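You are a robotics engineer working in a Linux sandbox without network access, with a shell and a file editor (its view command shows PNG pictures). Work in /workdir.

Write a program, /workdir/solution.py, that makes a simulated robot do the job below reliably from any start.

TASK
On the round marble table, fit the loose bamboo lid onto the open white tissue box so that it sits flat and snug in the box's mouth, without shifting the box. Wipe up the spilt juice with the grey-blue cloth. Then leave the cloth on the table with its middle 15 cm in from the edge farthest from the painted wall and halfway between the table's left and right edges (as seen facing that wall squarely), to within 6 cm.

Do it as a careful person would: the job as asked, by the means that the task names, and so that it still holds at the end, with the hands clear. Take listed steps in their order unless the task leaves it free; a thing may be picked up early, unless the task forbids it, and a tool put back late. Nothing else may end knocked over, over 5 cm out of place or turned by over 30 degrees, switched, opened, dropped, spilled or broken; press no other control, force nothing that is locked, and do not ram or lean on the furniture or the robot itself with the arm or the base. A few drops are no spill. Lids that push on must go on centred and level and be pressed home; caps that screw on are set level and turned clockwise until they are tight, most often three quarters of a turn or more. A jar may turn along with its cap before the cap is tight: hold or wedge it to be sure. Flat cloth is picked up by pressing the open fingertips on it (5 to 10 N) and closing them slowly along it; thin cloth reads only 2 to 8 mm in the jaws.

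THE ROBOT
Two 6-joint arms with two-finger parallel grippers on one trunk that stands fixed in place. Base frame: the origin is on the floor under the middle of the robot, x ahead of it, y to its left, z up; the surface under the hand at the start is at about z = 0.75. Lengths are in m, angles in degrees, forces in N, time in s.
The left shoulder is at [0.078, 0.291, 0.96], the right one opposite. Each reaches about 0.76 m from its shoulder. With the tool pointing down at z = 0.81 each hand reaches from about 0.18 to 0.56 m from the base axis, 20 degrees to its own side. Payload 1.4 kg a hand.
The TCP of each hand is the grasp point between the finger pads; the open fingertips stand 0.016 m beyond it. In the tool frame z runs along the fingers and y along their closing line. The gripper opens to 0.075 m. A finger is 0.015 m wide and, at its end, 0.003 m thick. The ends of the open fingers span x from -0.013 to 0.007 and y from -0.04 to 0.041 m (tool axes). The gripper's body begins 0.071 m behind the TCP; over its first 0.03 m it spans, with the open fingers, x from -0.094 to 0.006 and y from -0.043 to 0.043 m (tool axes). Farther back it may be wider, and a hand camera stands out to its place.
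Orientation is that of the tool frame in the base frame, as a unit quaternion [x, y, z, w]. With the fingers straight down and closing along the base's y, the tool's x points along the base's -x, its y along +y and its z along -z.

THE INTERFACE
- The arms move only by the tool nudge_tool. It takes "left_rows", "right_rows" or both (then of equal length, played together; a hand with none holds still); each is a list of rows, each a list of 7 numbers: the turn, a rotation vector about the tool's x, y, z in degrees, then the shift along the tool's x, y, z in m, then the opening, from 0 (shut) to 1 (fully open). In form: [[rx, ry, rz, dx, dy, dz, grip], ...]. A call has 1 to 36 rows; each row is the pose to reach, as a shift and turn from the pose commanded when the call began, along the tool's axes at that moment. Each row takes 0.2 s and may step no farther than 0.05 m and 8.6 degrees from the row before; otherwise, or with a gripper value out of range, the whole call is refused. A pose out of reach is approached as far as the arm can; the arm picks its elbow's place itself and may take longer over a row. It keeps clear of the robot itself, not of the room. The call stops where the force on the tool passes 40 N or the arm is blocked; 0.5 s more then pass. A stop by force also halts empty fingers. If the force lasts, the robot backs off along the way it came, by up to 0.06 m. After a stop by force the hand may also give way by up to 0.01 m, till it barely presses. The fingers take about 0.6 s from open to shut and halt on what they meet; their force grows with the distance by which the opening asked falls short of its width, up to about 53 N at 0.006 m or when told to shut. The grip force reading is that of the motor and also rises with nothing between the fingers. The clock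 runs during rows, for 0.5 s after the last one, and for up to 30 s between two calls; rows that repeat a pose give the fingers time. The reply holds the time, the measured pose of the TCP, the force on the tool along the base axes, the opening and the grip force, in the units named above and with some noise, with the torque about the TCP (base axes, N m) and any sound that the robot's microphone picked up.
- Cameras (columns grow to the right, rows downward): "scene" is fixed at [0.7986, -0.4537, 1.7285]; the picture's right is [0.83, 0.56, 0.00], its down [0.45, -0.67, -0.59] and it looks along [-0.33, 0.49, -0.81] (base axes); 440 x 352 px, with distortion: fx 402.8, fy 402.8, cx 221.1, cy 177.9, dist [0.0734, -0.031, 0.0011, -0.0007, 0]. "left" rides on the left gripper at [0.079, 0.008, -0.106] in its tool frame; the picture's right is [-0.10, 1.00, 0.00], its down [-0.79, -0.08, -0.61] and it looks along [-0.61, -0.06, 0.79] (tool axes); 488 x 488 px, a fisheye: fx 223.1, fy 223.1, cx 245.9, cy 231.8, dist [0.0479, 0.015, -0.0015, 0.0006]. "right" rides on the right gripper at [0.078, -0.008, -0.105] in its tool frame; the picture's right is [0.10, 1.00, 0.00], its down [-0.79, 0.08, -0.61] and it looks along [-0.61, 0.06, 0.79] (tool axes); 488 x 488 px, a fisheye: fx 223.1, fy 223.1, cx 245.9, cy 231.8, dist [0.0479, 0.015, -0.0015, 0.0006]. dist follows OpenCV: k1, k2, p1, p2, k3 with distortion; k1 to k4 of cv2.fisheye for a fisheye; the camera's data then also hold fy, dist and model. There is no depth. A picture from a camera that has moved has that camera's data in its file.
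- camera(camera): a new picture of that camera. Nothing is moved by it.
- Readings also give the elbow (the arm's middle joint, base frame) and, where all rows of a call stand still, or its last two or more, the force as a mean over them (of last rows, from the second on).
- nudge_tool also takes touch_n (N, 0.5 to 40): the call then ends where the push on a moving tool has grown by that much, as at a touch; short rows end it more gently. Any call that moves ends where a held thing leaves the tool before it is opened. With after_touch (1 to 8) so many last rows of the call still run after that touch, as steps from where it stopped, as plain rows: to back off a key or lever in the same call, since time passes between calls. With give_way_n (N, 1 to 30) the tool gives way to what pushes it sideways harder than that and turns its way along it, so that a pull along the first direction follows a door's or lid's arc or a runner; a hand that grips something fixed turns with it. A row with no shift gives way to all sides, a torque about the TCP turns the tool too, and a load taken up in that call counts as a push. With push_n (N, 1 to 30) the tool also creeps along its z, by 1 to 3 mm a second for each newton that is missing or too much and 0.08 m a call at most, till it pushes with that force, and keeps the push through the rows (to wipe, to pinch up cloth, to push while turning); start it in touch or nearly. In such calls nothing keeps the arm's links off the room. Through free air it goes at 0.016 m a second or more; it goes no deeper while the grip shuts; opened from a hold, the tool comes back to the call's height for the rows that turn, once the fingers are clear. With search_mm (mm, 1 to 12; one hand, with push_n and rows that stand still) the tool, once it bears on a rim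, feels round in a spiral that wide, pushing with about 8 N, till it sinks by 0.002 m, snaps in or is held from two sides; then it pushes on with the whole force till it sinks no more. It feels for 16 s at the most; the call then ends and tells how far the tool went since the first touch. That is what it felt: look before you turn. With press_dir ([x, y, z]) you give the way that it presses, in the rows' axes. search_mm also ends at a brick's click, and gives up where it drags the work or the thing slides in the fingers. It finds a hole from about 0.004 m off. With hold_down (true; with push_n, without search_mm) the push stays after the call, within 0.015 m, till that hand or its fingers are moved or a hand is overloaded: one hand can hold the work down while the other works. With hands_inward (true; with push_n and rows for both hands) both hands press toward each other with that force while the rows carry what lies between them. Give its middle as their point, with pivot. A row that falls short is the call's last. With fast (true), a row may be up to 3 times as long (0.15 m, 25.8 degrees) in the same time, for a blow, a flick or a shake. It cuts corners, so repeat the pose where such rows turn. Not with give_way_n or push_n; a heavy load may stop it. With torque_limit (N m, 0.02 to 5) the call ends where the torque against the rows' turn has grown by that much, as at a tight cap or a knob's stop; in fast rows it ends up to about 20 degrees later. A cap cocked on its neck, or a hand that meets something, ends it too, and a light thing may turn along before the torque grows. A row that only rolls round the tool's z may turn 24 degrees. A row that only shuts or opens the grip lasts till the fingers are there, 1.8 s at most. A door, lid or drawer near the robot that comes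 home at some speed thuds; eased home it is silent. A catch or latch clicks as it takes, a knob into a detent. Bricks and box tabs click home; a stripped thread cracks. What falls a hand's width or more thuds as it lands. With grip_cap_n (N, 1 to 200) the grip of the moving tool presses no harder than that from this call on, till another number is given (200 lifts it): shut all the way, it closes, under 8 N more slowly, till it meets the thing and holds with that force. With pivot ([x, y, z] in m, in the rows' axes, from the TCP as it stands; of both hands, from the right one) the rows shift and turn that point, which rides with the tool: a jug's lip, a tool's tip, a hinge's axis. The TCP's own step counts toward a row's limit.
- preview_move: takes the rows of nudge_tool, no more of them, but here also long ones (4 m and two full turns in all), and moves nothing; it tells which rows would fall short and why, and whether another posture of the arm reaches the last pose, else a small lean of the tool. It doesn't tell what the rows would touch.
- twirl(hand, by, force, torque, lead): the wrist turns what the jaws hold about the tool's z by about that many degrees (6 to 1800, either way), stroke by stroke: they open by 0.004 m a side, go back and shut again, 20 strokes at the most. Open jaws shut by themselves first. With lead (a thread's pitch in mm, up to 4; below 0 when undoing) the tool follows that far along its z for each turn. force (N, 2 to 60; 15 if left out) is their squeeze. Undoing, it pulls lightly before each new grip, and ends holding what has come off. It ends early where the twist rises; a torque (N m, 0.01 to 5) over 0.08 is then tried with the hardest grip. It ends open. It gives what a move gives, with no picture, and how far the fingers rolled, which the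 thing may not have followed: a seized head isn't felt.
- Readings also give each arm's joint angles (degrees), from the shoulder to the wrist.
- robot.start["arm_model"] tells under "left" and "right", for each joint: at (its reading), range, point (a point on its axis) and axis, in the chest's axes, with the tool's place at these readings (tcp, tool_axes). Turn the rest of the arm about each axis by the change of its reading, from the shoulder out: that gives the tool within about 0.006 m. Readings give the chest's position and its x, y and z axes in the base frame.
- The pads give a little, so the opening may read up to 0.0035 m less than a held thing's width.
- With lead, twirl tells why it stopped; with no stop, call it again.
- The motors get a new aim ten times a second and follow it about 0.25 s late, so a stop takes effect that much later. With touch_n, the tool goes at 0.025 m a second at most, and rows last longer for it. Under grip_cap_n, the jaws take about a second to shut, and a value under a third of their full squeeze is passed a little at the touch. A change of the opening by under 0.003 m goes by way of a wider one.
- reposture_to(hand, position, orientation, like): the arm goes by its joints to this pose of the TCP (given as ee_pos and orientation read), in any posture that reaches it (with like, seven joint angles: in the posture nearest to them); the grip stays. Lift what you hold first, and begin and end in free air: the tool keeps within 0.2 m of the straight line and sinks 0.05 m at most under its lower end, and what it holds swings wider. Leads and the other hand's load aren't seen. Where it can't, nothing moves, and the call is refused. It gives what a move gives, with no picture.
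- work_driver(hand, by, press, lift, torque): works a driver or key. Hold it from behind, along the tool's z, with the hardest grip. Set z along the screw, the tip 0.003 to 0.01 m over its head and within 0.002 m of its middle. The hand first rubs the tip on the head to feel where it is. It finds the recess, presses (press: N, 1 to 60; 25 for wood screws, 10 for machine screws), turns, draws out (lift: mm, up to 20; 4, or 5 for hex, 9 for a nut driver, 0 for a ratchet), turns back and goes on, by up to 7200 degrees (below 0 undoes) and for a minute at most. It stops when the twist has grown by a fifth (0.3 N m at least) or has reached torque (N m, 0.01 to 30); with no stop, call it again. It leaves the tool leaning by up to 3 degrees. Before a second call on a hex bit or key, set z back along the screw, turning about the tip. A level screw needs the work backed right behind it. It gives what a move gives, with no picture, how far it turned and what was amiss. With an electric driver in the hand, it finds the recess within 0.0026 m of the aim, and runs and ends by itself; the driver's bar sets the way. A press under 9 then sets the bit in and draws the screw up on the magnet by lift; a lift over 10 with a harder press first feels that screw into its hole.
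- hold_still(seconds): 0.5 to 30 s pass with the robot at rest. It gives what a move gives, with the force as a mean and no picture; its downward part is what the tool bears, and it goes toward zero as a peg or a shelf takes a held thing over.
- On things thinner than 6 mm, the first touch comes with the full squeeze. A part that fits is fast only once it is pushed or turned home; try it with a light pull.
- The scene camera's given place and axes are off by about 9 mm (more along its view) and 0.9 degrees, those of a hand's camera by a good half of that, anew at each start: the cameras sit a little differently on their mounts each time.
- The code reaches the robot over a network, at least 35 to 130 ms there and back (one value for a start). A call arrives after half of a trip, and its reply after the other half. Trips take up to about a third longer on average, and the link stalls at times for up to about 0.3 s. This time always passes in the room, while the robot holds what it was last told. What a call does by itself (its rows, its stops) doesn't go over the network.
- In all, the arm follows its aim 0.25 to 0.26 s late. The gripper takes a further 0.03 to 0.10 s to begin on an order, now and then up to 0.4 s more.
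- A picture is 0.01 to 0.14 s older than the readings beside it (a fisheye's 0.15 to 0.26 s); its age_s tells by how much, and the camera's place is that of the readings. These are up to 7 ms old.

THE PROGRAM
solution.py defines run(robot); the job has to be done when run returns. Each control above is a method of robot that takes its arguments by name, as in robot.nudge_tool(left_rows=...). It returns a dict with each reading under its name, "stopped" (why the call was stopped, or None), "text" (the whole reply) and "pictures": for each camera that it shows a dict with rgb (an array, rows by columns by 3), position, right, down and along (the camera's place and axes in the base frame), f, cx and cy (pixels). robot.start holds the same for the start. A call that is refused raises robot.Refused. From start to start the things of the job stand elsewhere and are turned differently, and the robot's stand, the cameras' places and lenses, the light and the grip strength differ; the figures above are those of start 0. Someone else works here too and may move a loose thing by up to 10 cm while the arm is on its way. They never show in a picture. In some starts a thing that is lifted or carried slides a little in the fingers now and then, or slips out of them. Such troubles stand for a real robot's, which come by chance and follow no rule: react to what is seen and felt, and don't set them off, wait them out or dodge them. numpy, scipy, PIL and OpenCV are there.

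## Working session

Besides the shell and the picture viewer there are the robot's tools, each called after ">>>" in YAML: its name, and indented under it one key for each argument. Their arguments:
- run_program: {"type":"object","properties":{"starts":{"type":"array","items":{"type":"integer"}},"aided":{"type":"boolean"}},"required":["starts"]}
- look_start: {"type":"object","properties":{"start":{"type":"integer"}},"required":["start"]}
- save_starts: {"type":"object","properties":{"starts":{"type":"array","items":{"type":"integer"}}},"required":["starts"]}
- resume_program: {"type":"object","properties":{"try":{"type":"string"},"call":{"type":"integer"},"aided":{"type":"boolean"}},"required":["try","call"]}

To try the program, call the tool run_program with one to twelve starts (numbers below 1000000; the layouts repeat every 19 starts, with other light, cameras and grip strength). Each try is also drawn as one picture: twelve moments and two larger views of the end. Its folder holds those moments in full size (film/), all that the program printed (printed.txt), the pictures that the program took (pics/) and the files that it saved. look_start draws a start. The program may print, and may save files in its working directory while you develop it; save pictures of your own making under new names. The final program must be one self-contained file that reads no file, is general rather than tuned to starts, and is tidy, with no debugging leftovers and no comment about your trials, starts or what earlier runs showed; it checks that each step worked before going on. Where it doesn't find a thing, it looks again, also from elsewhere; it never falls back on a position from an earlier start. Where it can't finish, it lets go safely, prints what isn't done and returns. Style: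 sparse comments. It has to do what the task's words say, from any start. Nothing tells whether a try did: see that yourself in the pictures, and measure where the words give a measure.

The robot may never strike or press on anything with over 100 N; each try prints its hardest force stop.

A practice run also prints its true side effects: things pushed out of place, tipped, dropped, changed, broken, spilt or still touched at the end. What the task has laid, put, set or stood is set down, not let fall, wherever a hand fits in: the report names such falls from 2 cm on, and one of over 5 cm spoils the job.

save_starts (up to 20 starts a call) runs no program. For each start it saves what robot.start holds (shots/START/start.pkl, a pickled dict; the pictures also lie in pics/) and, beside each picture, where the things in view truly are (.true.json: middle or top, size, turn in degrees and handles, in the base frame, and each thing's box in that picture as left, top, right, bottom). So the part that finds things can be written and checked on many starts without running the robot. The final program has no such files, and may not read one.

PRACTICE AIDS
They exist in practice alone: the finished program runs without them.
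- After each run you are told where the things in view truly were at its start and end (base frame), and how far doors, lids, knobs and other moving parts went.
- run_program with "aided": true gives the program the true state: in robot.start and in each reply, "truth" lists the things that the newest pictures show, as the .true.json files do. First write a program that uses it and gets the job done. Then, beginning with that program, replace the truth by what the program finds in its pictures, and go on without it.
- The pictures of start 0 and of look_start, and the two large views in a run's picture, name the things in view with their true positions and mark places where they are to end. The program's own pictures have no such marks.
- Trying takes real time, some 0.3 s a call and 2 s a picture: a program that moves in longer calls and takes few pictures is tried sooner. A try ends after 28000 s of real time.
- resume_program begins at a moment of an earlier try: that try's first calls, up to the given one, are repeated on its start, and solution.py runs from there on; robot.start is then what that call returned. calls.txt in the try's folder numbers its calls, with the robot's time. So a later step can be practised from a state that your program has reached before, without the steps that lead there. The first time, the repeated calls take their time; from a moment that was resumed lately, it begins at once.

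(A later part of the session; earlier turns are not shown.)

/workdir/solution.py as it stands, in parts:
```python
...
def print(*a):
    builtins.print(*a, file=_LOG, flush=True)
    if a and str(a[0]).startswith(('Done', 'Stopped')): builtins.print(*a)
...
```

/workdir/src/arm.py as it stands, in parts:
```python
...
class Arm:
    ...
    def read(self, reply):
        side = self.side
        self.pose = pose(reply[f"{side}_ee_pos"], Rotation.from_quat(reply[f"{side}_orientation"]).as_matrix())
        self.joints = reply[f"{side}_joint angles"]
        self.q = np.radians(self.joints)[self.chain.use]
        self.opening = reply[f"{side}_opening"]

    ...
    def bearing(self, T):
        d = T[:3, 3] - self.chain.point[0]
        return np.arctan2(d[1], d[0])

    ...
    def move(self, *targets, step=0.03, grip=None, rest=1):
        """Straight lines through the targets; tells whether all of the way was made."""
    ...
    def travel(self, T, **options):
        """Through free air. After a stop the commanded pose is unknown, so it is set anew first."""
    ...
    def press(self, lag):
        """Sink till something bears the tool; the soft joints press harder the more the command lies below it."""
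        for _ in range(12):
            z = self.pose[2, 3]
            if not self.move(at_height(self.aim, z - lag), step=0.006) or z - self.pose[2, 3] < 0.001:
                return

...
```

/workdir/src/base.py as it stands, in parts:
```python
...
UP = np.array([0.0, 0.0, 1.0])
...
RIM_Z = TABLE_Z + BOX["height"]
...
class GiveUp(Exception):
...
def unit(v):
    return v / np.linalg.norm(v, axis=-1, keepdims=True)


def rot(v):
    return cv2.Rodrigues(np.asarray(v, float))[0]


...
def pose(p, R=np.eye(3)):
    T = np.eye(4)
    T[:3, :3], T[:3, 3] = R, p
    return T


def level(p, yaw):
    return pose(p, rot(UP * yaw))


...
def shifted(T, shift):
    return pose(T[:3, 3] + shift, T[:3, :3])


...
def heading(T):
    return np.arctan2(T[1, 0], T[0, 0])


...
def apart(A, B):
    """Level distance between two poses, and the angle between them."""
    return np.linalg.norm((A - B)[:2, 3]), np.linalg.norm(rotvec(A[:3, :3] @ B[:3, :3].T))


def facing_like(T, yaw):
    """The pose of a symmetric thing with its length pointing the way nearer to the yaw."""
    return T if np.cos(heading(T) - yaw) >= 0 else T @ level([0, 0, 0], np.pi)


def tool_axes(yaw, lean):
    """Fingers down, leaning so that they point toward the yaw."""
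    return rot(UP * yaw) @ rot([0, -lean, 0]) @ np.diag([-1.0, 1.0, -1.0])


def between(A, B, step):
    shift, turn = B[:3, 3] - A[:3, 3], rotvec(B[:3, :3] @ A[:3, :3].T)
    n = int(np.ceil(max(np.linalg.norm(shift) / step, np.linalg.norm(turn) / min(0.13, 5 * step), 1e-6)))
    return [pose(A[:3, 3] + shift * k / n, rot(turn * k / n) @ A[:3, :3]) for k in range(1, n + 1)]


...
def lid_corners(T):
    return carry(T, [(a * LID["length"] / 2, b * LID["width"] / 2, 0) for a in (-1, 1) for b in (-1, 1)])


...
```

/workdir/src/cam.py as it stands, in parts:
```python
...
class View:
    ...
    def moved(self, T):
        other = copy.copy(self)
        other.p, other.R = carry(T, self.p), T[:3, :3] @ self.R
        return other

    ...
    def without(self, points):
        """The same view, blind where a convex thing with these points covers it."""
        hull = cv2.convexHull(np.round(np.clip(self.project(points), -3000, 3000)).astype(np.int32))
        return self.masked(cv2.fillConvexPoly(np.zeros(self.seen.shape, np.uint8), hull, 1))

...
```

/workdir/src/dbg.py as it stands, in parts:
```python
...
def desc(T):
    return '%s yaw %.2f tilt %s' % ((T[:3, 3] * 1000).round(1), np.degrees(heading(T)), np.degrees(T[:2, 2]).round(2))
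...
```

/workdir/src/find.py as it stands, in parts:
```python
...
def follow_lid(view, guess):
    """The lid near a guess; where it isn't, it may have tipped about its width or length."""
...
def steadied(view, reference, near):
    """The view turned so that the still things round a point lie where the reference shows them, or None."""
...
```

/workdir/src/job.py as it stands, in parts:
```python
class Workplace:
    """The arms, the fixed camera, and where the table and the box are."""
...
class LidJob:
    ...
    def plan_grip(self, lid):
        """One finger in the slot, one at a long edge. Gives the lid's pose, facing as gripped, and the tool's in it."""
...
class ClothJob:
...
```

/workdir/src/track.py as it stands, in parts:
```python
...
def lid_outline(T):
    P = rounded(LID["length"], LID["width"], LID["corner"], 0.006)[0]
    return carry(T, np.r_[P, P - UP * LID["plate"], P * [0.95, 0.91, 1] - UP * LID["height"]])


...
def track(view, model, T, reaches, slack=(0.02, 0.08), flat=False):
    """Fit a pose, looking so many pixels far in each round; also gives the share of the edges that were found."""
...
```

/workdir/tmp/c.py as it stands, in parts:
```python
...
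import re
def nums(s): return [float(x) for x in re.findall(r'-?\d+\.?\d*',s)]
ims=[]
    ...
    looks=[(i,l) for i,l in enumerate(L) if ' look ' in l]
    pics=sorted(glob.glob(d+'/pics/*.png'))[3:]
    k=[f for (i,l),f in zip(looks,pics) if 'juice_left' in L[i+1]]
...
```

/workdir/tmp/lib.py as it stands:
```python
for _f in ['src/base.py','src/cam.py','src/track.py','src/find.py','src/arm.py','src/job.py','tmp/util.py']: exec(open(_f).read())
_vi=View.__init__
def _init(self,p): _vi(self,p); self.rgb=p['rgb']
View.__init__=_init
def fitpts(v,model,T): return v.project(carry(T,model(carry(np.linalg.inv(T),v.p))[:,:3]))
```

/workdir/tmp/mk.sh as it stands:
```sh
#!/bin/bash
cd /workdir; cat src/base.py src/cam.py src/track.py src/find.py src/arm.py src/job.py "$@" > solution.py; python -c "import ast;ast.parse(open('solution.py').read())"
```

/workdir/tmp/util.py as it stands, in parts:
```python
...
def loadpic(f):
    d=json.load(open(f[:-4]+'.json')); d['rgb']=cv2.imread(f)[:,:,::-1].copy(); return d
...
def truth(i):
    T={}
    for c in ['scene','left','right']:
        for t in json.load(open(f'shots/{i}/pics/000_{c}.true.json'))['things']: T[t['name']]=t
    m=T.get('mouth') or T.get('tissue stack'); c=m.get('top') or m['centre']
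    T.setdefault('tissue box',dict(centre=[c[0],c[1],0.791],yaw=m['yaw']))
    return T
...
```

```bash
cd /workdir; for s in 14 102; do echo == $s; cut -c1-190 runs/018_start$s/log.txt | sed -n 19,52p; done; echo; cut -c1-190 runs/018_start104/log.txt | grep -n -A3 -B2 SEATED
```

```text
== 14
    find_box ([590.1 124.3 832. ] yaw -45.27 tilt [-0.  0.], 0.765)
    find_lid ([403.1 293.9 763. ] yaw -54.89 tilt [-0.  0.], 0.827)
    spot [403.1 293.9 763. ] yaw -54.89 tilt [0. 0.]
    plan_grip ([403.1 293.9 763. ] yaw -54.89 tilt [0. 0.], [-35. -40.   4.] yaw 180.00 tilt [28.65  0.  ])
#12 t19 n l [0.3519 0.3004 0.8932] F [1.6, 1.1, 1.3] op 0.075  
#13 look left bambo [0.409, 0.278, 0.756] y126.0 t0 [0.75, 0.763] tissu [0.595, 0.113, 0.791] y-45.0 t0 [0.75, 0.832]
    follow_lid ([409.7 284.3 768.5] yaw -53.58 tilt [-3.05 -0.53], 0.850)
#14 t21 n l [0.3586 0.2887 0.8128] F [-0.7, 0.4, 3.0] op 0.075  
#15 look left bambo [0.387, 0.257, 0.756] y125.0 t0 [0.75, 0.763] tissu [0.595, 0.113, 0.791] y-45.0 t0 [0.75, 0.832]
    follow_lid ([382.8 258.5 767.9] yaw -54.20 tilt [-3.62 -0.61], 0.821)
    straddle None
    plan_grip ([409.7 284.3 763. ] yaw -53.58 tilt [0. 0.], [-35. -40.   4.] yaw 180.00 tilt [28.65  0.  ])
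#16 t24 n l [0.3549 0.2885 0.8859] F [0.6, 0.4, -1.5] op 0.075  
#17 t25 n l [0.3561 0.289  0.89  ] F [-3.0, -0.6, 0.0] op 0.075  
#18 look left bambo [0.387, 0.257, 0.756] y125.0 t0 [0.75, 0.763] tissu [0.595, 0.113, 0.791] y-45.0 t0 [0.75, 0.832]
    follow_lid ([388.  260.4 767.7] yaw -54.33 tilt [-2.55  0.04], 0.837)
#19 t28 n l [0.3376 0.2657 0.8122] F [0.8, 0.2, 2.0] op 0.075  
#20 look left bambo [0.387, 0.257, 0.756] y125.0 t0 [0.75, 0.763] tissu [0.595, 0.113, 0.791] y-45.0 t0 [0.75, 0.832]
    follow_lid ([383.3 257.2 770. ] yaw -54.35 tilt [-2.78  0.15], 0.822)
#21 t30 n l [0.3306 0.2629 0.772 ] F [2.7, 0.5, 1.5] op 0.075  
#22 t31 n l [0.3309 0.2627 0.7709] F [-5.1, 1.3, 14.2] op 0.0748  
#23 t32 n l [0.3309 0.2627 0.7706] F [-6.2, 1.4, 16.7] op 0.0746  
#24 t33 n l [0.3307 0.2621 0.7723] F [1.0, 1.0, -0.9] op 0.0752  
#25 look left bambo [0.387, 0.257, 0.756] y125.0 t0 [0.75, 0.763] tissu [0.595, 0.113, 0.791] y-45.0 t0 [0.75, 0.832]
    follow_lid ([381.3 255.6 770.6] yaw -54.26 tilt [-3.19 -0.22], 0.753)
    straddle [381.3 255.6 770.6] yaw -54.26 tilt [-3.19 -0.22]
#26 t35 n l [0.331  0.2626 0.7723] F [0.3, 0.39, -0.08] op 0.0463  
#27 look left bambo [0.386, 0.256, 0.757] y126.0 t0 [0.75, 0.763] tissu [0.595, 0.113, 0.791] y-45.0 t0 [0.75, 0.832]
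    follow_lid ([380.1 255.1 770.4] yaw -53.83 tilt [-3.32 -0.2 ], 0.743)
#28 t38 n l [0.3199 0.2632 0.9035] F [0.5, -0.2, -3.5] op 0.0463  
#29 look left bambo [0.373, 0.256, 0.885] y126.0 t3 [0.872, 0.897] tissu [0.595, 0.113, 0.791] y-45.0 t0 [0.75, 0.832]
    follow_lid ([368.9 255.4 899.1] yaw -53.66 tilt [-0.4  -0.08], 0.852)
    pick [-28.2  35.   21.4] yaw 179.61 tilt [-28.71  -0.45]
#30 t42 n l [0.5439 0.1213 0.9036] F [-7.0, 1.6, -3.3] op 0.0463  
== 102
    find_lid ([477.6 309.3 763. ] yaw 42.03 tilt [-0.  0.], 0.780)
    find_box ([593.2 114.1 832. ] yaw -44.40 tilt [-0. -0.], 0.644)
    find_lid ([477.6 309.3 763. ] yaw 42.06 tilt [-0.  0.], 0.896)
    spot [477.6 309.3 763. ] yaw 42.06 tilt [0. 0.]
    plan_grip ([477.6 309.3 763. ] yaw 42.06 tilt [0. 0.], [-35. -40.   4.] yaw 180.00 tilt [28.65  0.  ])
#13 t22 n l [0.4756 0.2561 0.8912] F [-5.5, 0.9, -0.6] op 0.075  
#14 look left bambo [0.479, 0.311, 0.756] y42.0 t0 [0.75, 0.763] tissu [0.595, 0.113, 0.791] y-45.0 t0 [0.75, 0.832]
    follow_lid ([472.9 306.8 759.4] yaw 43.46 tilt [1.28 2.98], 0.979)
#15 t25 n l [0.4775 0.2531 0.8141] F [-1.0, -0.6, 2.0] op 0.075  
#16 look left bambo [0.43, 0.263, 0.756] y41.0 t0 [0.75, 0.763] tissu [0.595, 0.113, 0.791] y-45.0 t0 [0.75, 0.832]
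    follow_lid ([426.2 262.2 763.1] yaw 43.42 tilt [1.1  3.06], 0.961)
    straddle None
    plan_grip ([472.9 306.8 763. ] yaw 43.46 tilt [0. 0.], [-35. -40.   4.] yaw 180.00 tilt [28.65  0.  ])
#17 t27 n l [0.4721 0.2553 0.8837] F [-0.7, -0.3, -2.4] op 0.075  
#18 t28 n l [0.4756 0.2548 0.8871] F [3.8, -0.4, -0.3] op 0.075  
#19 look left bambo [0.43, 0.263, 0.756] y41.0 t0 [0.75, 0.763] tissu [0.595, 0.113, 0.791] y-45.0 t0 [0.75, 0.832]
    follow_lid ([425.1 256.7 763.4] yaw 43.08 tilt [1.24 2.79], 0.976)
    plan_grip ([425.1 256.7 763. ] yaw 43.08 tilt [0. 0.], [-35. -40.   4.] yaw 180.00 tilt [28.65  0.  ])
#20 t31 n l [0.4291 0.2021 0.8876] F [3.4, -2.1, 0.7] op 0.075  
#21 look left bambo [0.43, 0.263, 0.756] y41.0 t0 [0.75, 0.763] tissu [0.595, 0.113, 0.791] y-45.0 t0 [0.75, 0.832]
    follow_lid ([422.3 259.9 759.7] yaw 43.36 tilt [1.61 2.83], 0.981)
#22 t33 n l [0.4275 0.2058 0.8138] F [0.5, -1.3, 1.9] op 0.075  
#23 look left bambo [0.43, 0.263, 0.756] y41.0 t0 [0.75, 0.763] tissu [0.595, 0.113, 0.791] y-45.0 t0 [0.75, 0.832]
    follow_lid ([423.8 264.3 759.8] yaw 43.59 tilt [1.52 2.85], 0.964)
#24 t35 n l [0.4257 0.2125 0.7733] F [-0.6, -0.5, 0.9] op 0.075  
#25 t36 n l [0.4259 0.2121 0.7677] F [-1.2, 1.0, 1.7] op 0.075  
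#26 t37 n l [0.4264 0.2121 0.7638] F [-1.3, -0.5, 2.1] op 0.075  
#27 t38 n l [0.4263 0.2116 0.7636] F [-0.7, 0.2, 5.5] op 0.075  
#28 t39 n l [0.4263 0.2119 0.7642] F [1.3, -0.8, -1.8] op 0.0751  
#29 look left bambo [0.43, 0.263, 0.756] y41.0 t0 [0.75, 0.763] tissu [0.595, 0.113, 0.791] y-45.0 t0 [0.75, 0.832]
    follow_lid ([425.2 265.8 760.6] yaw 43.65 tilt [1.63 2.53], 0.906)
    straddle [425.2 265.8 760.6] yaw 43.65 tilt [1.63 2.53]
#30 t42 n l [0.426  0.2111 0.7641] F [1.19, -0.84, -0.58] op 0.0462  
#31 look left bambo [0.429, 0.265, 0.757] y41.0 t0 [0.75, 0.763] tissu [0.595, 0.113, 0.791] y-45.0 t0 [0.75, 0.832]

55-    follow_lid ([630.4 161.8 844.2] yaw -32.20 tilt [-0.65 -0.24], 0.854)
56-    REL [-2.3  1.9 12.2] yaw 10.19 tilt [-0.32 -0.61]
57:    SEATED False [10.7 11.9 12.4 13.6] [-2.3  1.9 12.2] yaw 10.19 tilt [-0.32 -0.61]
58-    FELT True lid [630.4 161.8 844.2] yaw -32.20 tilt [-0.65 -0.24] box [631.7 160.3 831.2] yaw -42.73 tilt [-0.65 -0.24]
59-#34 t47 n l [0.5796 0.1352 0.8578] F [1.07, -0.79, 0.69] op 0.0459  
60-#35 t49 n l [0.5757 0.1375 0.8729] F [-9.7, 1.3, -3.3] op 0.0459  
--
79-    follow_lid ([633.6 158.6 843.6] yaw -43.45 tilt [-0.97  0.07], 0.894)
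80-    REL [ 2.5  0.1 11.6] yaw -0.72 tilt [-0.76 -0.61]
81:    SEATED False [ 9.4 10.8 12.4 13.8] [ 2.5  0.1 11.6] yaw -0.72 tilt [-0.76 -0.61]
82-#48 t66 n l [0.584  0.1427 0.8573] F [3.38, -1.06, 1.76] op 0.0457  
83-#49 t67 n l [0.5778 0.1439 0.8689] F [-2.0, -0.4, -3.3] op 0.0457  
84-#50 t68 n l [0.575  0.1419 0.877 ] F [0.2, 1.5, -4.3] op 0.0457  
--
107-    follow_lid ([634.  161.4 840.7] yaw -42.51 tilt [ 0.32 -0.09], 0.970)
108-    REL [0.9 2.3 8.7] yaw 0.22 tilt [0.29 0.15]
109:    SEATED True [9.5 9.1 8.3 8. ] [0.9 2.3 8.7] yaw 0.22 tilt [0.29 0.15]
110-    seat True
111-#65 t88 n l [0.5832 0.142  0.8891] F [-0.5, 0.0, -2.5] op 0.062  
112-#66 t89 n l [0.5835 0.1411 0.9115] F [5.2, -0.6, -1.2] op 0.062  
--
114-#68 look right bambo [0.631, 0.149, 0.834] y135.0 t0 [0.828, 0.841] tissu [0.63, 0.149, 0.791] y-45.0 t0 [0.75, 0.832]
115-    follow_lid ([634.2 161.4 840.4] yaw -42.50 tilt [ 0.39 -0.02], 0.942)
116:    SEATED True [9.3 8.7 8.1 7.6] [1.  2.4 8.4] yaw 0.23 tilt [0.3  0.25]
117-#69 t97 n r [ 0.2412 -0.217   1.0208] F [2.5, 1.3, 2.4] op 0.0002  
118-#70 look scene micro [0.338, 0.052, 0.757] yNone tNone 0.778
119-    find_lid ([633.6 152.2 840. ] yaw -44.58 tilt [ 0. -0.], 0.967)
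```

```bash
cd /workdir; for s in 102 105; do echo == $s; cut -c1-170 runs/018_start$s/log.txt | sed -n '/SURVEY/,$p' | grep -v ' n r .* op 0.0[0-6]..*  $' ; done; echo; grep -n "" runs/018_start17/calls.txt | sed -n 50,66p | cut -c1-160; grep -n -A8 "seat True" runs/018_start17/log.txt | cut -c1-170; grep "held thing" runs/018_start100/log.txt | head -1
```

```text
== 102
    SURVEY box [602.5 125.7 832. ] yaw -48.07 tilt [0. 0.] centre [0.542  0.0481 0.75  ] 0.4011610661399128 goal [ 0.3675 -0.1326  0.75  ] spill n=675 [ 0.409 -0.207  0.7
#65 t92 n r [ 0.2411 -0.2206  1.021 ] F [2.58, 1.46, 1.81] op 0.075  
#66 t93 n r [ 0.2411 -0.2206  1.021 ] F [2.59, 0.65, 1.82] op 0.075  
#67 look scene micro [0.303, 0.016, 0.757] yNone tNone 0.778
    find_cloth [0.3199 0.0165 0.768 ]
#68 t96 n r [0.3185 0.0158 0.9039] F [-4.5, -5.6, -2.5] op 0.075  
#69 look right micro [0.303, 0.016, 0.757] yNone tNone 0.778
    find_cloth [0.3041 0.0328 0.768 ]
#70 t97 n r [0.3067 0.0331 0.8311] F [-0.3, -1.0, 0.4] op 0.075  
#71 look right micro [0.303, 0.016, 0.757] yNone tNone 0.778
    find_cloth [0.2988 0.034  0.768 ]
#72 t99 n r [0.3019 0.0354 0.7809] F [0.0, -0.5, 0.8] op 0.075  
#73 t101 n r [0.3019 0.0359 0.7756] F [-1.1, -1.2, 4.3] op 0.075  
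#74 t102 n r [0.3017 0.0359 0.7746] F [-0.2, -2.0, 6.6] op 0.075  
#75 t103 n r [0.3017 0.0359 0.7743] F [-0.1, -1.1, 6.4] op 0.075  
    take None
#90 look scene micro [0.366, -0.03, 0.768] yNone tNone 0.811
    juice_left []
#99 look scene micro [0.365, -0.026, 0.768] yNone tNone 0.812
    juice_left []
#105 t174 n r [ 0.3703 -0.1323  0.779 ] F [-0.02, -0.22, 3.97] op 0.0747  
#106 t176 n r [ 0.366  -0.1353  0.9156] F [1.8, 0.8, -2.2] op 0.0748  
#107 t178 n r [ 0.2415 -0.2196  1.0192] F [1.2, 2.0, 1.7] op 0.0748  
#108 look scene micro [0.357, -0.11, 0.765] yNone tNone 0.807
    find_cloth [ 0.3787 -0.0983  0.768 ]
#109 t180 n r [ 0.2415 -0.2196  1.0192] F [1.91, 1.51, 1.68] op 0.0748  
#110 t181 n r [ 0.2415 -0.2196  1.0191] F [1.77, 1.93, 1.35] op 0.0748  
#111 look scene micro [0.357, -0.11, 0.765] yNone tNone 0.807
    find_cloth [ 0.3794 -0.098   0.768 ]
#112 t183 n r [ 0.3812 -0.1001  0.9044] F [-0.5, 0.5, 0.5] op 0.0748  
#113 look right micro [0.357, -0.11, 0.765] yNone tNone 0.807
    find_cloth [ 0.3677 -0.0893  0.768 ]
#114 t185 n r [ 0.3701 -0.0896  0.8304] F [-0.4, -1.7, 0.8] op 0.0748  
#115 look right micro [0.357, -0.11, 0.765] yNone tNone 0.807
    find_cloth [ 0.3628 -0.0897  0.768 ]
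#116 t187 n r [ 0.3658 -0.0893  0.7797] F [-2.1, -1.9, 2.4] op 0.0748  
#117 t188 n r [ 0.3663 -0.0888  0.7759] F [-1.9, -1.7, 6.9] op 0.0748  
#118 t189 n r [ 0.3663 -0.0885  0.7752] F [-2.6, -1.0, 8.0] op 0.0748  
#122 t200 n r [ 0.3705 -0.0989  0.7795] F [0.58, -1.14, 8.85] op 0.0288 stopped in row 2 (right hand): the held thing left the tool; the commanded pose is now the measure
    take None
#129 t211 n r [ 0.3652 -0.1524  0.7733] F [-0.37, -1.89, 6.85] op 0.0751  
#130 t213 n r [ 0.361  -0.1519  0.9121] F [0.0, -0.2, -1.3] op 0.0751  
#131 t214 r r [ 0.3616 -0.1531  0.9119] F [2.8, 3.1, 0.3] op 0.0751  
#132 t216 n r [ 0.2437 -0.2203  1.019 ] F [2.3, 1.2, 0.7] op 0.0751  
#133 look scene micro [0.348, -0.14, 0.767] yNone tNone 0.801
    find_cloth [ 0.3706 -0.1321  0.768 ]
Done: the lid is seated, the juice is gone and the cloth lies 0.3 cm from its place.
END
== 105
    SURVEY box [602.5 121.7 832. ] yaw -45.29 tilt [ 0. -0.] centre [0.5465 0.0493 0.75  ] 0.39790376435639985 goal [ 0.3681 -0.1229  0.75  ] spill n=609 [ 0.409 -0.201  
#56 t74 n r [ 0.2423 -0.2184  1.0204] F [1.96, 1.25, 1.21] op 0.0747  
#57 t75 n r [ 0.2423 -0.2184  1.0204] F [1.98, 1.35, 1.56] op 0.0747  
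#58 look scene micro [0.303, 0.016, 0.757] yNone tNone 0.778
    find_cloth [0.3252 0.0262 0.768 ]
#59 t78 n r [0.3252 0.0253 0.9022] F [-3.7, -4.3, -0.2] op 0.0747  
#60 look right micro [0.303, 0.016, 0.757] yNone tNone 0.778
    find_cloth [0.3132 0.017  0.768 ]
#61 t80 n r [0.314  0.0173 0.8285] F [1.7, 0.2, 1.1] op 0.0747  
#62 look right micro [0.303, 0.016, 0.757] yNone tNone 0.778
    find_cloth [0.3041 0.0182 0.768 ]
#63 t82 n r [0.3058 0.019  0.7804] F [-1.8, -3.6, 2.5] op 0.0747  
#64 t83 n r [0.306  0.0196 0.7757] F [0.4, -1.3, 5.2] op 0.0747  
#65 t84 n r [0.306  0.0195 0.7748] F [-1.0, -3.1, 6.5] op 0.0747  
    take None
#82 look scene micro [0.378, -0.018, 0.765] yNone tNone 0.806
    juice_left []
#92 look scene micro [0.378, -0.017, 0.765] yNone tNone 0.807
    juice_left []
#98 t155 n r [ 0.3664 -0.1241  0.7765] F [-1.33, -0.9, 3.47] op 0.075  
#99 t157 n r [ 0.3691 -0.1242  0.9151] F [0.0, -0.6, -2.0] op 0.0751  
#100 t159 n r [ 0.241  -0.2188  1.0205] F [4.9, 3.4, 3.4] op 0.0751  
#101 look scene micro [0.361, -0.1, 0.764] yNone tNone 0.792
    find_cloth [ 0.38   -0.0873  0.768 ]
#102 t160 n r [ 0.2409 -0.2189  1.0205] F [2.27, 1.43, 1.52] op 0.0751  
#103 t161 n r [ 0.2409 -0.2189  1.0205] F [2.5, 1.2, 1.64] op 0.0751  
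#104 look scene micro [0.361, -0.1, 0.764] yNone tNone 0.792
    find_cloth [ 0.3797 -0.0872  0.768 ]
#105 t164 n r [ 0.3797 -0.09    0.9023] F [-4.6, -2.9, -0.9] op 0.0751  
#106 look right micro [0.361, -0.1, 0.764] yNone tNone 0.792
    find_cloth [ 0.3699 -0.1014  0.768 ]
#107 t165 n r [ 0.3716 -0.0997  0.8295] F [-1.4, 0.5, 1.9] op 0.0751  
#108 look right micro [0.361, -0.1, 0.764] yNone tNone 0.792
    find_cloth [ 0.367  -0.1001  0.768 ]
#109 t167 n r [ 0.3697 -0.0984  0.7813] F [-0.4, -0.3, 2.2] op 0.0751  
#110 t168 n r [ 0.37   -0.0984  0.7739] F [-0.3, 0.2, 4.0] op 0.0751  
#111 t169 n r [ 0.3701 -0.0989  0.7725] F [0.5, -0.2, 7.7] op 0.0747  
#112 t170 n r [ 0.37   -0.0988  0.7723] F [0.2, -0.4, 7.9] op 0.0747  
    take None
#125 t193 n r [ 0.3643 -0.1375  0.7711] F [-1.72, -0.49, 4.31] op 0.0749  
#126 t195 n r [ 0.3592 -0.1415  0.9161] F [0.2, 0.3, -1.8] op 0.0749  
#127 t197 n r [ 0.2418 -0.2191  1.0199] F [4.5, 2.3, 3.1] op 0.0749  
#128 look scene micro [0.355, -0.139, 0.766] yNone tNone 0.792
    find_cloth [ 0.3738 -0.1267  0.768 ]
Done: the lid is seated, the juice is gone and the cloth lies 0.7 cm from its place.
END

50:50 62.0 s nudge_tool
51:51 66.0 s nudge_tool
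52:52 66.0 s camera
53:53 69.7 s nudge_tool
54:54 69.7 s camera
55:55 70.0 s camera
56:56 70.0 s camera
57:57 72.3 s camera
58:58 74.0 s nudge_tool
59:59 74.9 s nudge_tool
60:60 75.0 s camera
61:61 77.5 s nudge_tool
62:62 77.6 s camera
63:63 79.0 s nudge_tool
64:64 79.0 s camera
65:65 80.8 s nudge_tool
66:66 82.0 s nudge_tool
85:    seat True
86-#49 t61 n l [0.5533 0.1014 0.8852] F [0.3, 0.2, -2.5] op 0.0623  
87-#50 t62 n l [0.5544 0.1015 0.9112] F [0.2, -1.0, -2.4] op 0.0623  
88-#51 t66 n l [0.2407 0.4186 1.0164] F [0.3, -0.4, -1.7] op 0.0623  
89-#52 look right bambo [0.594, 0.113, 0.834] y-45.0 t0 [0.828, 0.841] tissu [0.595, 0.113, 0.791] y-45.0 t0 [0.75, 0.832]
90-    follow_lid ([586.7 113.8 840.9] yaw -42.80 tilt [ 0.15 -0.03], 0.971)
91-    SEATED True [9.3 9.1 8.8 8.6] [-0.5 -0.   8.9] yaw 0.15 tilt [0.13 0.08]
92-#53 t70 n r [ 0.2426 -0.2186  1.0201] F [1.5, 1.6, 1.8] op 0.0  
93-#54 look scene micro [0.303, 0.016, 0.757] yNone tNone 0.778
#28 t40 n l [0.4649 0.2403 0.884 ] F [0.4, -0.5, 0.6] op 0.0001 stopped in row 9 (left hand): the held thing left the tool; the commanded pose is now the measured one stopped in row 9 (left hand): the held thing left the tool; the commanded pose is now the measured one
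```

>>> look_start:
  start: 17

```text
time: 0.0
left_ee_pos: [0.257, 0.0921, 1.0178]
left_orientation: [0.001, 1.0, 0.0, 0.002]
left_contact_force: [-0.3, 0.3, -0.2]
left_torque: [-0.01, 0.0, 0.01]
left_opening: 0.075
left_finger_force: 0.1
left_joint angles: [40.9, 10.6, 0.0, 84.3, 84.9, 90.1, 40.8]
left_elbow: [0.1143, 0.2552, 1.2193]
right_ee_pos: [0.2986, -0.1453, 1.0176]
right_orientation: [-0.003, 1.0, 0.003, -0.002]
right_contact_force: [0.0, 0.0, 0.4]
right_torque: [0.04, 0.0, -0.01]
right_opening: 0.0751
right_finger_force: 0.0
right_joint angles: [28.5, 11.5, 0.0, 83.3, 85.1, 89.6, 28.2]
right_elbow: [0.1248, -0.2653, 1.2161]
chest position: [0.0001, -0.0, 0.9601]
chest axes: [[1.0, 0.0004, 0.0], [-0.0004, 1.0, 0.0], [0.0, 0.0, 1.0]]
pictures: runs/019_start17/pics/000_scene.png, runs/019_start17/pics/000_right.png, runs/019_start17/pics/000_left.png
```

View /workdir/runs/019_start17/pics/000_scene.png

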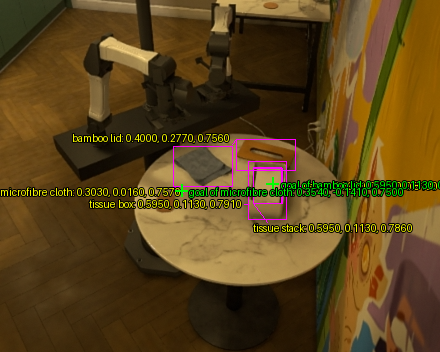

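```bash
cd /workdir; cp solution.py tmp/solution_018.py; cat > src/exp8.py <<'EOF'

def run(robot):
    arm = Arm(robot, "left")
    def tell(tag):
        r = robot.camera(camera="right")
        print(tag, arm.pose[:3, 3].round(4), [(t['name'], t['centre'], t.get('yaw'), t.get('tilt'), t.get('foot_top_z')) for t in r['truth'] if t['name'] in ('bamboo lid', 'tissue box')])
    tell('before')
    arm.sure = False
    box = level([0.587, 0.114, RIM_Z], np.radians(-43))
    for along, across in ((-0.093, 0), (0.0, -0.04), (0.0, 0.04)):
        T = box @ pose([along, across, 0.05], tool_axes(0, np.radians(25)))
        arm.travel(T, grip=0)
        arm.move(shifted(T, -UP * 0.02), step=0.008)
        for lag in (0.015, 0.03):
            arm.press(lag)
            r = robot.hold_still(seconds=0.5)
            print([l for l in r['text'].split('\n') if 'left' in l and 'force' in l or 'sound' in l or 'hear' in l])
            tell('pressed %.3f' % lag)
        arm.move(T, step=0.008)
        tell('after')
EOF
cat src/base.py src/cam.py src/track.py src/find.py src/arm.py src/exp8.py > solution.py
```

```text
(no output)
```

>>> resume_program:
  try: "018_start17"
  call: 52
  aided: true

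```text
start 17: the program ran to its end; ended at 105 s after 39 calls; force stops 0; side effects: none; picture: runs/020_start17/film.png
truly, at the start (base frame, m): bamboo lid middle [0.4, 0.277, 0.756], turned 33.0 degrees; mouth top [0.595, 0.113, 0.827], turned -45.0 degrees; microfibre cloth middle [0.303, 0.016, 0.757], its own corners [[0.385, -0.056, 0.772], [0.407, -0.051, 0.753], [0.406, -0.053, 0.757], [0.381, -0.056, 0.757]], 26% lying open; round marble table top [0.533, 0.038, 0.75], turned -45.0 degrees; tissue middle [0.592, 0.111, 0.818], its own corners [[0.497, 0.147, 0.818], [0.629, 0.016, 0.818], [0.629, 0.016, 0.819], [0.497, 0.147, 0.819]], 55% lying open; tissue stack middle [0.595, 0.113, 0.786], turned -45.0 degrees; tissue box middle [0.595, 0.113, 0.791], turned -45.0 degrees
truly, at the end (base frame, m): bamboo lid middle [0.597, 0.112, 0.834], turned -45.0 degrees; mouth top [0.596, 0.113, 0.827], turned -45.0 degrees; microfibre cloth middle [0.303, 0.016, 0.757], its own corners [[0.385, -0.056, 0.772], [0.407, -0.051, 0.753], [0.406, -0.053, 0.757], [0.381, -0.056, 0.757]], 26% lying open; round marble table top [0.533, 0.038, 0.75], turned -45.0 degrees; tissue middle [0.593, 0.11, 0.818], its own corners [[0.498, 0.146, 0.818], [0.63, 0.016, 0.818], [0.63, 0.016, 0.819], [0.498, 0.146, 0.819]], 55% lying open; tissue stack middle [0.596, 0.113, 0.786], turned -45.0 degrees; tissue box middle [0.596, 0.113, 0.791], turned -45.0 degrees
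before [0.2407 0.4188 1.0163] [('bamboo lid', [0.594, 0.113, 0.834], -45.0, 0, [0.828, 0.841]), ('tissue box', [0.595, 0.113, 0.791], -45.0, 0, [0.75, 0.832])]
['left_contact_force: [1.1, 1.0, 6.5]', 'left_mean force: [1.27, -0.01, 6.0]', 'left_finger_force: 36.1']
pressed 0.015 [0.5215 0.1789 0.859 ] [('bamboo lid', [0.594, 0.113, 0.834], -45.0, 0, [0.828, 0.841]), ('tissue box', [0.595, 0.113, 0.791], -45.0, 0, [0.75, 0.832])]
['left_contact_force: [1.5, 1.0, 12.3]', 'left_mean force: [1.05, 0.66, 12.11]', 'left_finger_force: 36.1']
pressed 0.030 [0.5233 0.1784 0.8582] [('bamboo lid', [0.596, 0.112, 0.834], -45.0, 0, [0.828, 0.841]), ('tissue box', [0.595, 0.113, 0.791], -45.0, 0, [0.75, 0.832])]
after [0.517  0.1799 0.8741] [('bamboo lid', [0.596, 0.112, 0.834], -45.0, 0, [0.828, 0.841]), ('tissue box', [0.595, 0.113, 0.791], -45.0, 0, [0.75, 0.832])]
['left_contact_force: [4.9, -1.2, 5.6]', 'left_mean force: [5.01, -1.46, 5.49]', 'left_finger_force: 36.1']
pressed 0.015 [0.5618 0.084  0.8603] [('bamboo lid', [0.596, 0.112, 0.834], -45.0, 0, [0.828, 0.841]), ('tissue box', [0.595, 0.113, 0.791], -45.0, 0, [0.75, 0.832])]
['left_contact_force: [-0.9, 0.5, 9.4]', 'left_mean force: [-0.12, 0.54, 8.77]', 'left_finger_force: 36.1']
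pressed 0.030 [0.5618 0.0837 0.8593] [('bamboo lid', [0.596, 0.112, 0.834], -45.0, 0, [0.828, 0.841]), ('tissue box', [0.595, 0.113, 0.791], -45.0, 0, [0.75, 0.832])]
after [0.5598 0.0848 0.8863] [('bamboo lid', [0.596, 0.112, 0.834], -45.0, 0, [0.828, 0.841]), ('tissue box', [0.595, 0.113, 0.791], -45.0, 0, [0.75, 0.832])]
['left_contact_force: [4.8, -1.1, 5.1]', 'left_mean force: [4.54, -1.04, 5.08]', 'left_finger_force: 36.3']
pressed 0.015 [0.611  0.145  0.8604] [('bamboo lid', [0.596, 0.112, 0.834], -45.0, 0, [0.828, 0.841]), ('tissue box', [0.595, 0.113, 0.791], -45.0, 0, [0.75, 0.832])]
['left_contact_force: [4.0, -0.8, 9.0]', 'left_mean force: [3.75, -0.8, 9.18]', 'left_finger_force: 36.1']
pressed 0.030 [0.6109 0.1445 0.8593] [('bamboo lid', [0.597, 0.112, 0.834], -45.0, 0, [0.828, 0.841]), ('tissue box', [0.596, 0.113, 0.791], -45.0, 0, [0.75, 0.832])]
after [0.6122 0.1442 0.8637] [('bamboo lid', [0.597, 0.112, 0.834], -45.0, 0, [0.828, 0.841]), ('tissue box', [0.596, 0.113, 0.791], -45.0, 0, [0.75, 0.832])]
```

```bash
cd /workdir; tmp/mk.sh; ls /tmp/bash_jobs.$UID | tail -3
cat > tmp/d.py <<'EOF'
exec(open('tmp/lib.py').read())
class R: pass
rng=np.random.default_rng(1)
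def overlap(A,sa,B,sb):
    r=lambda T,s:((T[0,3],T[1,3]),s,np.degrees(heading(T)))
    sc=lambda x:((x[0][0]*1000,x[0][1]*1000),(x[1][0]*1000,x[1][1]*1000),x[2])
    return cv2.rotatedRectangleIntersection(sc(r(A,sa)),sc(r(B,sb)))[0]!=0
tot=bad=0
for n in range(19):
    r=R(); r.start=pickle.load(open(f'shots/{n}/start.pkl','rb')); t=truth(n)
    w=Workplace(r); b=t['tissue box']['centre']; T=level([b[0],b[1],RIM_Z],np.radians(-45)); w.box=facing_like(T,w.left.bearing(T))
    c=np.array(t['round marble table']['top']); l=t['bamboo lid']; j=LidJob(w); fails=[]; k=0
    cl=level([*t['microfibre cloth']['centre'][:2],0],np.radians(-45))
    for i in range(60):
        a=rng.uniform(0,2*np.pi); d=rng.uniform(.03,.1)
        L=level([l['centre'][0]+d*np.cos(a),l['centre'][1]+d*np.sin(a),.763],np.radians(l['yaw']+rng.uniform(-5,5)))
        if overlap(L,(.226,.126),w.box,(.2324,.1334)) or np.linalg.norm(lid_corners(L)[:,:2]-c[:2],axis=1).max()>.41: continue
        k+=1
        try: j.plan_grip(L)
        except GiveUp: fails.append((np.linalg.inv(w.box)@L))
    tot+=k; bad+=len(fails)
    print(n,'yaw',l['yaw'],len(fails),'/',k,[desc(f)[:30] for f in fails[:3]],flush=True)
print(bad,tot)
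EOF
timeout 550 python tmp/d.py
```

```text
097bc02f6cc2
0 yaw 46.0 0 / 20 []
1 yaw 54.0 0 / 17 []
2 yaw 132.0 0 / 5 []
3 yaw 35.0 0 / 30 []
4 yaw -44.0 0 / 16 []
5 yaw 44.0 0 / 19 []
6 yaw -142.0 0 / 32 []
7 yaw 42.0 0 / 22 []
8 yaw -49.0 0 / 17 []
9 yaw 122.0 0 / 6 []
10 yaw -31.0 0 / 8 []
11 yaw -28.0 0 / 2 []
12 yaw 133.0 0 / 8 []
13 yaw 148.0 0 / 16 []
14 yaw 126.0 0 / 5 []
15 yaw 49.0 0 / 22 []
16 yaw 50.0 0 / 18 []
17 yaw 33.0 0 / 38 []
18 yaw 44.0 0 / 23 []
0 324
```

```bash
cd /workdir; cat > tmp/e.py <<'EOF'
exec(open('tmp/lib.py').read())
import re
def nums(s): return [float(x) for x in re.findall(r'-?\d+\.?\d*',s)]
def parse(l):
    x=nums(l[l.index('['):]); R=rot(UP*np.radians(x[3])); n=unit(np.array([np.radians(x[4]),np.radians(x[5]),1.0]))
    return pose(np.array(x[:3])/1000, rot(np.cross(UP,n))@R)
def episodes(d):
    L=open(d+'/log.txt').read().split('\n')
    looks=[i for i,l in enumerate(L) if ' look ' in l]
    pics=sorted(glob.glob(d+'/pics/*.png'))[3:]
    ref=None; out=[]
    for i,f in zip(looks,pics):
        if 'look right' not in L[i]: continue
        if 'find_box' in L[i+1]: ref=(f,parse(L[i+1] if 'find_box' not in L[i+2] else L[i+2]))
        if 'follow_lid' in L[i+1] and 'REL' in L[i+2]: out.append((f,parse(L[i+2])))
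    v=View(loadpic(ref[0])); box=level([0.6,0,RIM_Z],0); fix=box@np.linalg.inv(ref[1])
    R=v.moved(fix)
    for f,rel in out:
        w=steadied(View(loadpic(f)).moved(fix),R,box[:3,3])
        if w is None: print('unsteady'); continue
        lid,share=follow_lid(w,box@rel)
        yield R,w,box,lid
if __name__=='__main__':
  for d in sorted(glob.glob('runs/01[78]_start*')):
    s=d[5:]+' '
    for R,w,box,lid in episodes(d):
        cover=lid_outline(lid)
        then,now=(track(v.without(cover),filled_box_edges,box,(6,4,3,2),flat=True) for v in (R,w))
        s+='| %2.0f: %.2f %.2f %.1f '%((lid[2,3]-RIM_Z)*1000,then[1],now[1]/max(then[1],1e-6),apart(now[0],then[0])[0]*1000)
    print(s,flush=True)
EOF
timeout 570 python tmp/e.py
```

```text
017_start0 | 74: 0.82 0.87 0.3 | 24: 0.82 0.74 1.2 | 37: 0.85 0.76 0.9 | 20: 0.73 0.80 1.0 | 12: 0.58 0.82 0.4 | 18: 0.70 0.72 0.8 | 20: 0.81 0.73 1.2 | 20: 0.78 0.66 1.0 | 19: 0.75 0.66 0.7 |  8: 0.32 1.00 0.4 
017_start1 | 65: 0.90 0.97 0.2 | 21: 0.43 0.70 1.7 | 29: 0.80 0.63 1.5 | 12: 0.40 0.80 1.0 | 17: 0.78 0.70 0.8 | 18: 0.74 0.61 0.8 | 21: 0.81 0.66 1.0 | 23: 0.83 0.69 1.1 |  8: 0.26 0.97 0.4 
017_start10 | 69: 0.85 0.91 0.1 | 39: 0.86 0.72 0.8 | 19: 0.71 0.73 0.6 | 11: 0.55 0.82 0.2 | 17: 0.48 0.61 0.6 | 30: 0.86 0.67 1.3 | 19: 0.79 0.65 0.7 |  8: 0.33 1.01 0.2 
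017_start12 | 78: 0.81 0.99 0.2 | 16: 0.44 0.74 1.0 | 23: 0.77 0.79 1.0 | 12: 0.50 0.88 0.7 | 23: 0.82 0.73 1.3 | 14: 0.35 0.98 0.5 | 18: 0.81 0.80 1.5 | 19: 0.78 0.75 1.6 |  7: 0.35 0.97 0.2 
017_start13 | 64: 0.82 0.92 0.2 | 31: 0.82 0.76 0.6 | 23: 0.77 0.76 0.8 | 11: 0.57 0.85 0.5 | 15: 0.50 0.37 0.4 | 26: 0.82 0.74 0.9 | 21: 0.80 0.74 1.0 | 20: 0.77 0.71 0.7 |  8: 0.34 0.99 0.4 
017_start2 | 71: 0.75 0.92 0.1 | 29: 0.71 0.74 0.8 | 23: 0.68 0.74 0.7 | 11: 0.51 0.78 1.0 | 17: 0.51 0.59 1.0 | 25: 0.71 0.75 1.1 |  7: 0.32 1.00 0.3 
017_start3 | 82: 0.71 0.98 0.2 | 34: 0.69 0.80 1.1 | 18: 0.50 0.83 0.5 | 11: 0.41 0.87 0.2 | 21: 0.64 0.82 0.9 | 21: 0.64 0.81 1.5 |  7: 0.34 0.96 0.3 
017_start4 | 74: 0.78 0.81 0.2 | 38: 0.77 0.66 1.0 | 21: 0.64 0.69 0.8 | 12: 0.45 0.80 0.4 | 17: 0.53 0.58 0.5 | 22: 0.75 0.69 1.3 | 20: 0.73 0.69 1.5 |  7: 0.33 1.02 0.2 
017_start5 | 54: 0.83 0.84 0.5 | 36: 0.82 0.73 0.8 | 22: 0.78 0.79 0.7 | 12: 0.58 0.84 0.5 | 16: 0.33 1.00 0.3 | 21: 0.81 0.75 1.3 | 22: 0.81 0.74 1.4 | 15: 0.55 0.56 0.8 | 22: 0.80 0.73 1.3 |  8: 0.33 1.00 0.2 
017_start7 | 69: 0.84 0.95 0.2 | 35: 0.79 0.79 0.6 | 24: 0.75 0.80 0.7 | 12: 0.56 0.83 0.2 | 18: 0.77 0.71 0.6 | 22: 0.78 0.71 1.0 | 21: 0.77 0.75 0.9 |  8: 0.33 1.05 0.3 
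017_start8 | 67: 0.77 0.95 0.2 | 34: 0.80 0.74 0.8 | 22: 0.71 0.72 0.8 | 11: 0.49 0.81 0.3 | 16: 0.72 0.71 0.7 | 19: 0.74 0.69 0.9 | 23: 0.79 0.74 1.5 | 12: 0.35 1.01 0.4 | 13: 0.27 0.78 0.7 | 24: 0.79 0.70 1.7 | 18: 0.75 0.70 1.4 | 18: 0.73 0.69 1.1 |  7: 0.34 1.02 0.9 
017_start9 | 59: 0.88 0.91 0.4 | 36: 0.90 0.74 0.8 | 17: 0.60 0.77 0.5 | 12: 0.52 0.83 0.1 | 21: 0.80 0.60 1.0 | 17: 0.73 0.63 0.7 | 20: 0.81 0.63 1.0 |  8: 0.27 0.96 0.2 
018_start100 | 68: 0.86 0.87 0.3 | 32: 0.85 0.75 0.8 | 23: 0.77 0.75 0.8 | 12: 0.59 0.87 0.9 | 17: 0.48 0.41 0.7 | 23: 0.83 0.77 1.3 |  8: 0.34 0.99 0.5 
018_start101 | 66: 0.84 0.90 0.0 | 26: 0.81 0.80 1.0 | 21: 0.69 0.72 0.9 | 12: 0.50 0.77 0.4 | 21: 0.73 0.67 0.9 | 20: 0.75 0.67 1.4 |  8: 0.30 0.94 0.4 
018_start102 | 62: 0.70 0.88 0.3 | 38: 0.71 0.80 0.9 | 22: 0.63 0.80 0.8 | 12: 0.51 0.74 0.4 | 19: 0.58 0.83 1.0 | 20: 0.63 0.80 1.5 |  8: 0.33 0.97 0.3 
018_start103 | 67: 0.84 0.97 0.2 | 28: 0.76 0.82 0.7 | 12: 0.42 0.97 0.6 | 15: 0.40 0.55 0.5 | 26: 0.87 0.78 0.8 | 18: 0.76 0.73 0.5 | 19: 0.82 0.76 0.9 | 21: 0.81 0.74 1.7 |  8: 0.31 1.09 0.2 
018_start104 | 59: 0.74 0.92 0.3 | 24: 0.64 0.89 0.7 | 12: 0.50 0.94 0.7 | 20: 0.60 0.85 1.0 | 23: 0.66 0.86 0.6 | 20: 0.64 0.83 0.6 | 11: 0.35 1.00 0.2 | 15: 0.53 0.79 0.3 | 20: 0.64 0.83 0.3 | 24: 0.66 0.84 0.3 | 20: 0.64 0.83 0.5 |  8: 0.35 0.99 0.7 
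018_start105 | 77: 0.84 0.95 0.2 | 33: 0.82 0.71 0.6 | 22: 0.72 0.76 0.7 | 12: 0.54 0.89 0.2 | 16: 0.69 0.56 0.4 | 23: 0.80 0.69 0.9 |  8: 0.33 0.99 0.2 
018_start106 | 53: 0.78 0.82 0.3 | 35: 0.78 0.71 1.2 | 23: 0.72 0.75 0.8 | 12: 0.53 0.79 0.9 | 15: 0.49 0.24 0.7 | 23: 0.77 0.72 1.4 |  8: 0.33 1.00 0.6 
018_start14 | 53: 0.80 0.91 0.5 | 46: 0.82 0.82 0.9 | 23: 0.76 0.81 0.8 | 12: 0.61 0.87 0.4 | 18: 0.74 0.77 1.0 | 22: 0.78 0.74 1.5 |  8: 0.32 1.01 0.3 
018_start15 | 65: 0.87 0.91 0.2 | 45: 0.87 0.76 0.6 | 20: 0.75 0.77 0.4 | 12: 0.59 0.89 0.4 | 17: 0.43 0.60 0.5 | 22: 0.86 0.69 0.8 | 21: 0.83 0.71 0.6 | 19: 0.79 0.66 0.4 |  8: 0.32 1.01 0.2 
018_start16 | 51: 0.90 0.83 0.4 | 52: 0.90 0.75 0.5 | 23: 0.81 0.77 0.8 | 12: 0.58 0.88 0.2 | 19: 0.87 0.70 0.8 | 16: 0.53 0.30 1.4 | 21: 0.86 0.69 0.9 |  8: 0.34 0.98 0.1 
018_start17 | 59: 0.78 0.83 0.2 | 32: 0.79 0.71 0.7 | 20: 0.68 0.74 0.9 | 11: 0.52 0.82 0.5 | 19: 0.71 0.67 0.4 | 21: 0.79 0.72 1.1 | 18: 0.70 0.71 1.1 |  8: 0.32 1.01 0.5 
018_start18 | 55: 0.73 0.93 0.2 | 38: 0.71 0.79 1.0 | 23: 0.61 0.77 0.8 | 12: 0.44 0.83 0.4 | 17: 0.38 0.51 0.4 | 23: 0.68 0.78 0.7 |  8: 0.34 0.96 0.2 
```

```bash
cd /workdir; cat > src/fault.py <<'EOF'

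FAULT = [None]
def _drop(arm):
    print('    FAULT drop')
    arm.move(grip=0.9, rest=3); arm.move(grip=0, rest=4)
def _once(kind):
    if FAULT[0] == kind:
        FAULT[0] = None
        return True
_bring = LidJob.bring_over
def bring_over(self, held):
    goal = shifted(self.work.box, UP * 0.07) @ np.linalg.inv(held)
    for kind, part in (('over', 1.0), ('late', 0.75), ('mid', 0.55), ('early', 0.35)):
        if _once(kind):
            path = between(self.arm.aim, goal, 0.005)
            self.arm.travel(path[int(part * (len(path) - 1))]); _drop(self.arm)
            return None
    r = _bring(self, held)
    if _once('giveup_lid'): raise GiveUp('of a test')
    return r
LidJob.bring_over = bring_over
_line = LidJob.line_up
def line_up(self, *a):
    if self.watch.rim_felt and _once('relift'): _drop(self.arm)
    return _line(self, *a)
LidJob.line_up = line_up
_pick = LidJob.pick
def pick(self, lid):
    for kind, a, b in (('push', [-0.16, 0, 0], [-0.065, 0, 0]), ('push2', [0.02, 0.11, 0], [0.02, 0.025, 0])):
        if _once(kind):
            arm, box = self.arm, self.work.box
            R = tool_axes(0, 0.3)
            arm.travel(box @ pose(np.array(a) + UP * 0.07, R), grip=0)
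            arm.move(box @ pose(np.array(a) - UP * 0.025, R), step=0.015)
            arm.move(box @ pose(np.array(b) - UP * 0.025, R), step=0.008)
            arm.move(box @ pose(np.array(a) - UP * 0.025, R), box @ pose(np.array(a) + UP * 0.07, R), step=0.015)
            print('    FAULT pushed')
    return _pick(self, lid)
LidJob.pick = pick
_slide = ClothJob.slide
def slide(self, *spots, **k):
    if len(spots) > 3 and _once('cloth'):
        _slide(self, *spots[:2], **k); self.arm.move(grip=0.9, rest=3); self.arm.move(shifted(self.arm.aim, UP * 0.07)); self.arm.move(grip=0, rest=4)
        print('    FAULT cloth'); return False
    if len(spots) > 3 and _once('giveup_cloth'): raise GiveUp('of a test')
    return _slide(self, *spots, **k)
ClothJob.slide = slide
_run2 = run
def run(robot):
    key = round(float(np.sum(robot.start['left_joint angles']) + 3 * np.sum(robot.start['right_joint angles'])), 1)
    FAULT[0] = FAULTS[min(FAULTS, key=lambda k: abs(k - key))]
    print('    FAULT planned', FAULT[0])
    _run2(robot)
EOF
cat > tmp/mkf.py <<'EOF'
import sys,pickle,numpy as np,os
F={}
for a in sys.argv[1:]:
    n,k=a.split(':'); s=pickle.load(open(f'shots/{n}/start.pkl','rb'))
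    F[round(float(np.sum(s['left_joint angles'])+3*np.sum(s['right_joint angles'])),1)]=k
print(sorted(F.items()))
open('tmp/faults.py','w').write(f'\nFAULTS = {F}\n'); os.system('tmp/mk.sh src/dbg.py src/fault.py tmp/faults.py')
EOF
python tmp/mkf.py 3:relift 4:over 5:late 7:mid 8:early 9:mid 10:push 12:cloth 13:giveup_lid 17:giveup_cloth
```

```text
[(1197.3, 'early'), (1230.4, 'over'), (1250.4, 'late'), (1253.9, 'mid'), (1257.5, 'mid'), (1297.4, 'push'), (1317.3, 'relift'), (1330.2, 'giveup_cloth'), (1341.7, 'cloth'), (1385.4, 'giveup_lid')]
```

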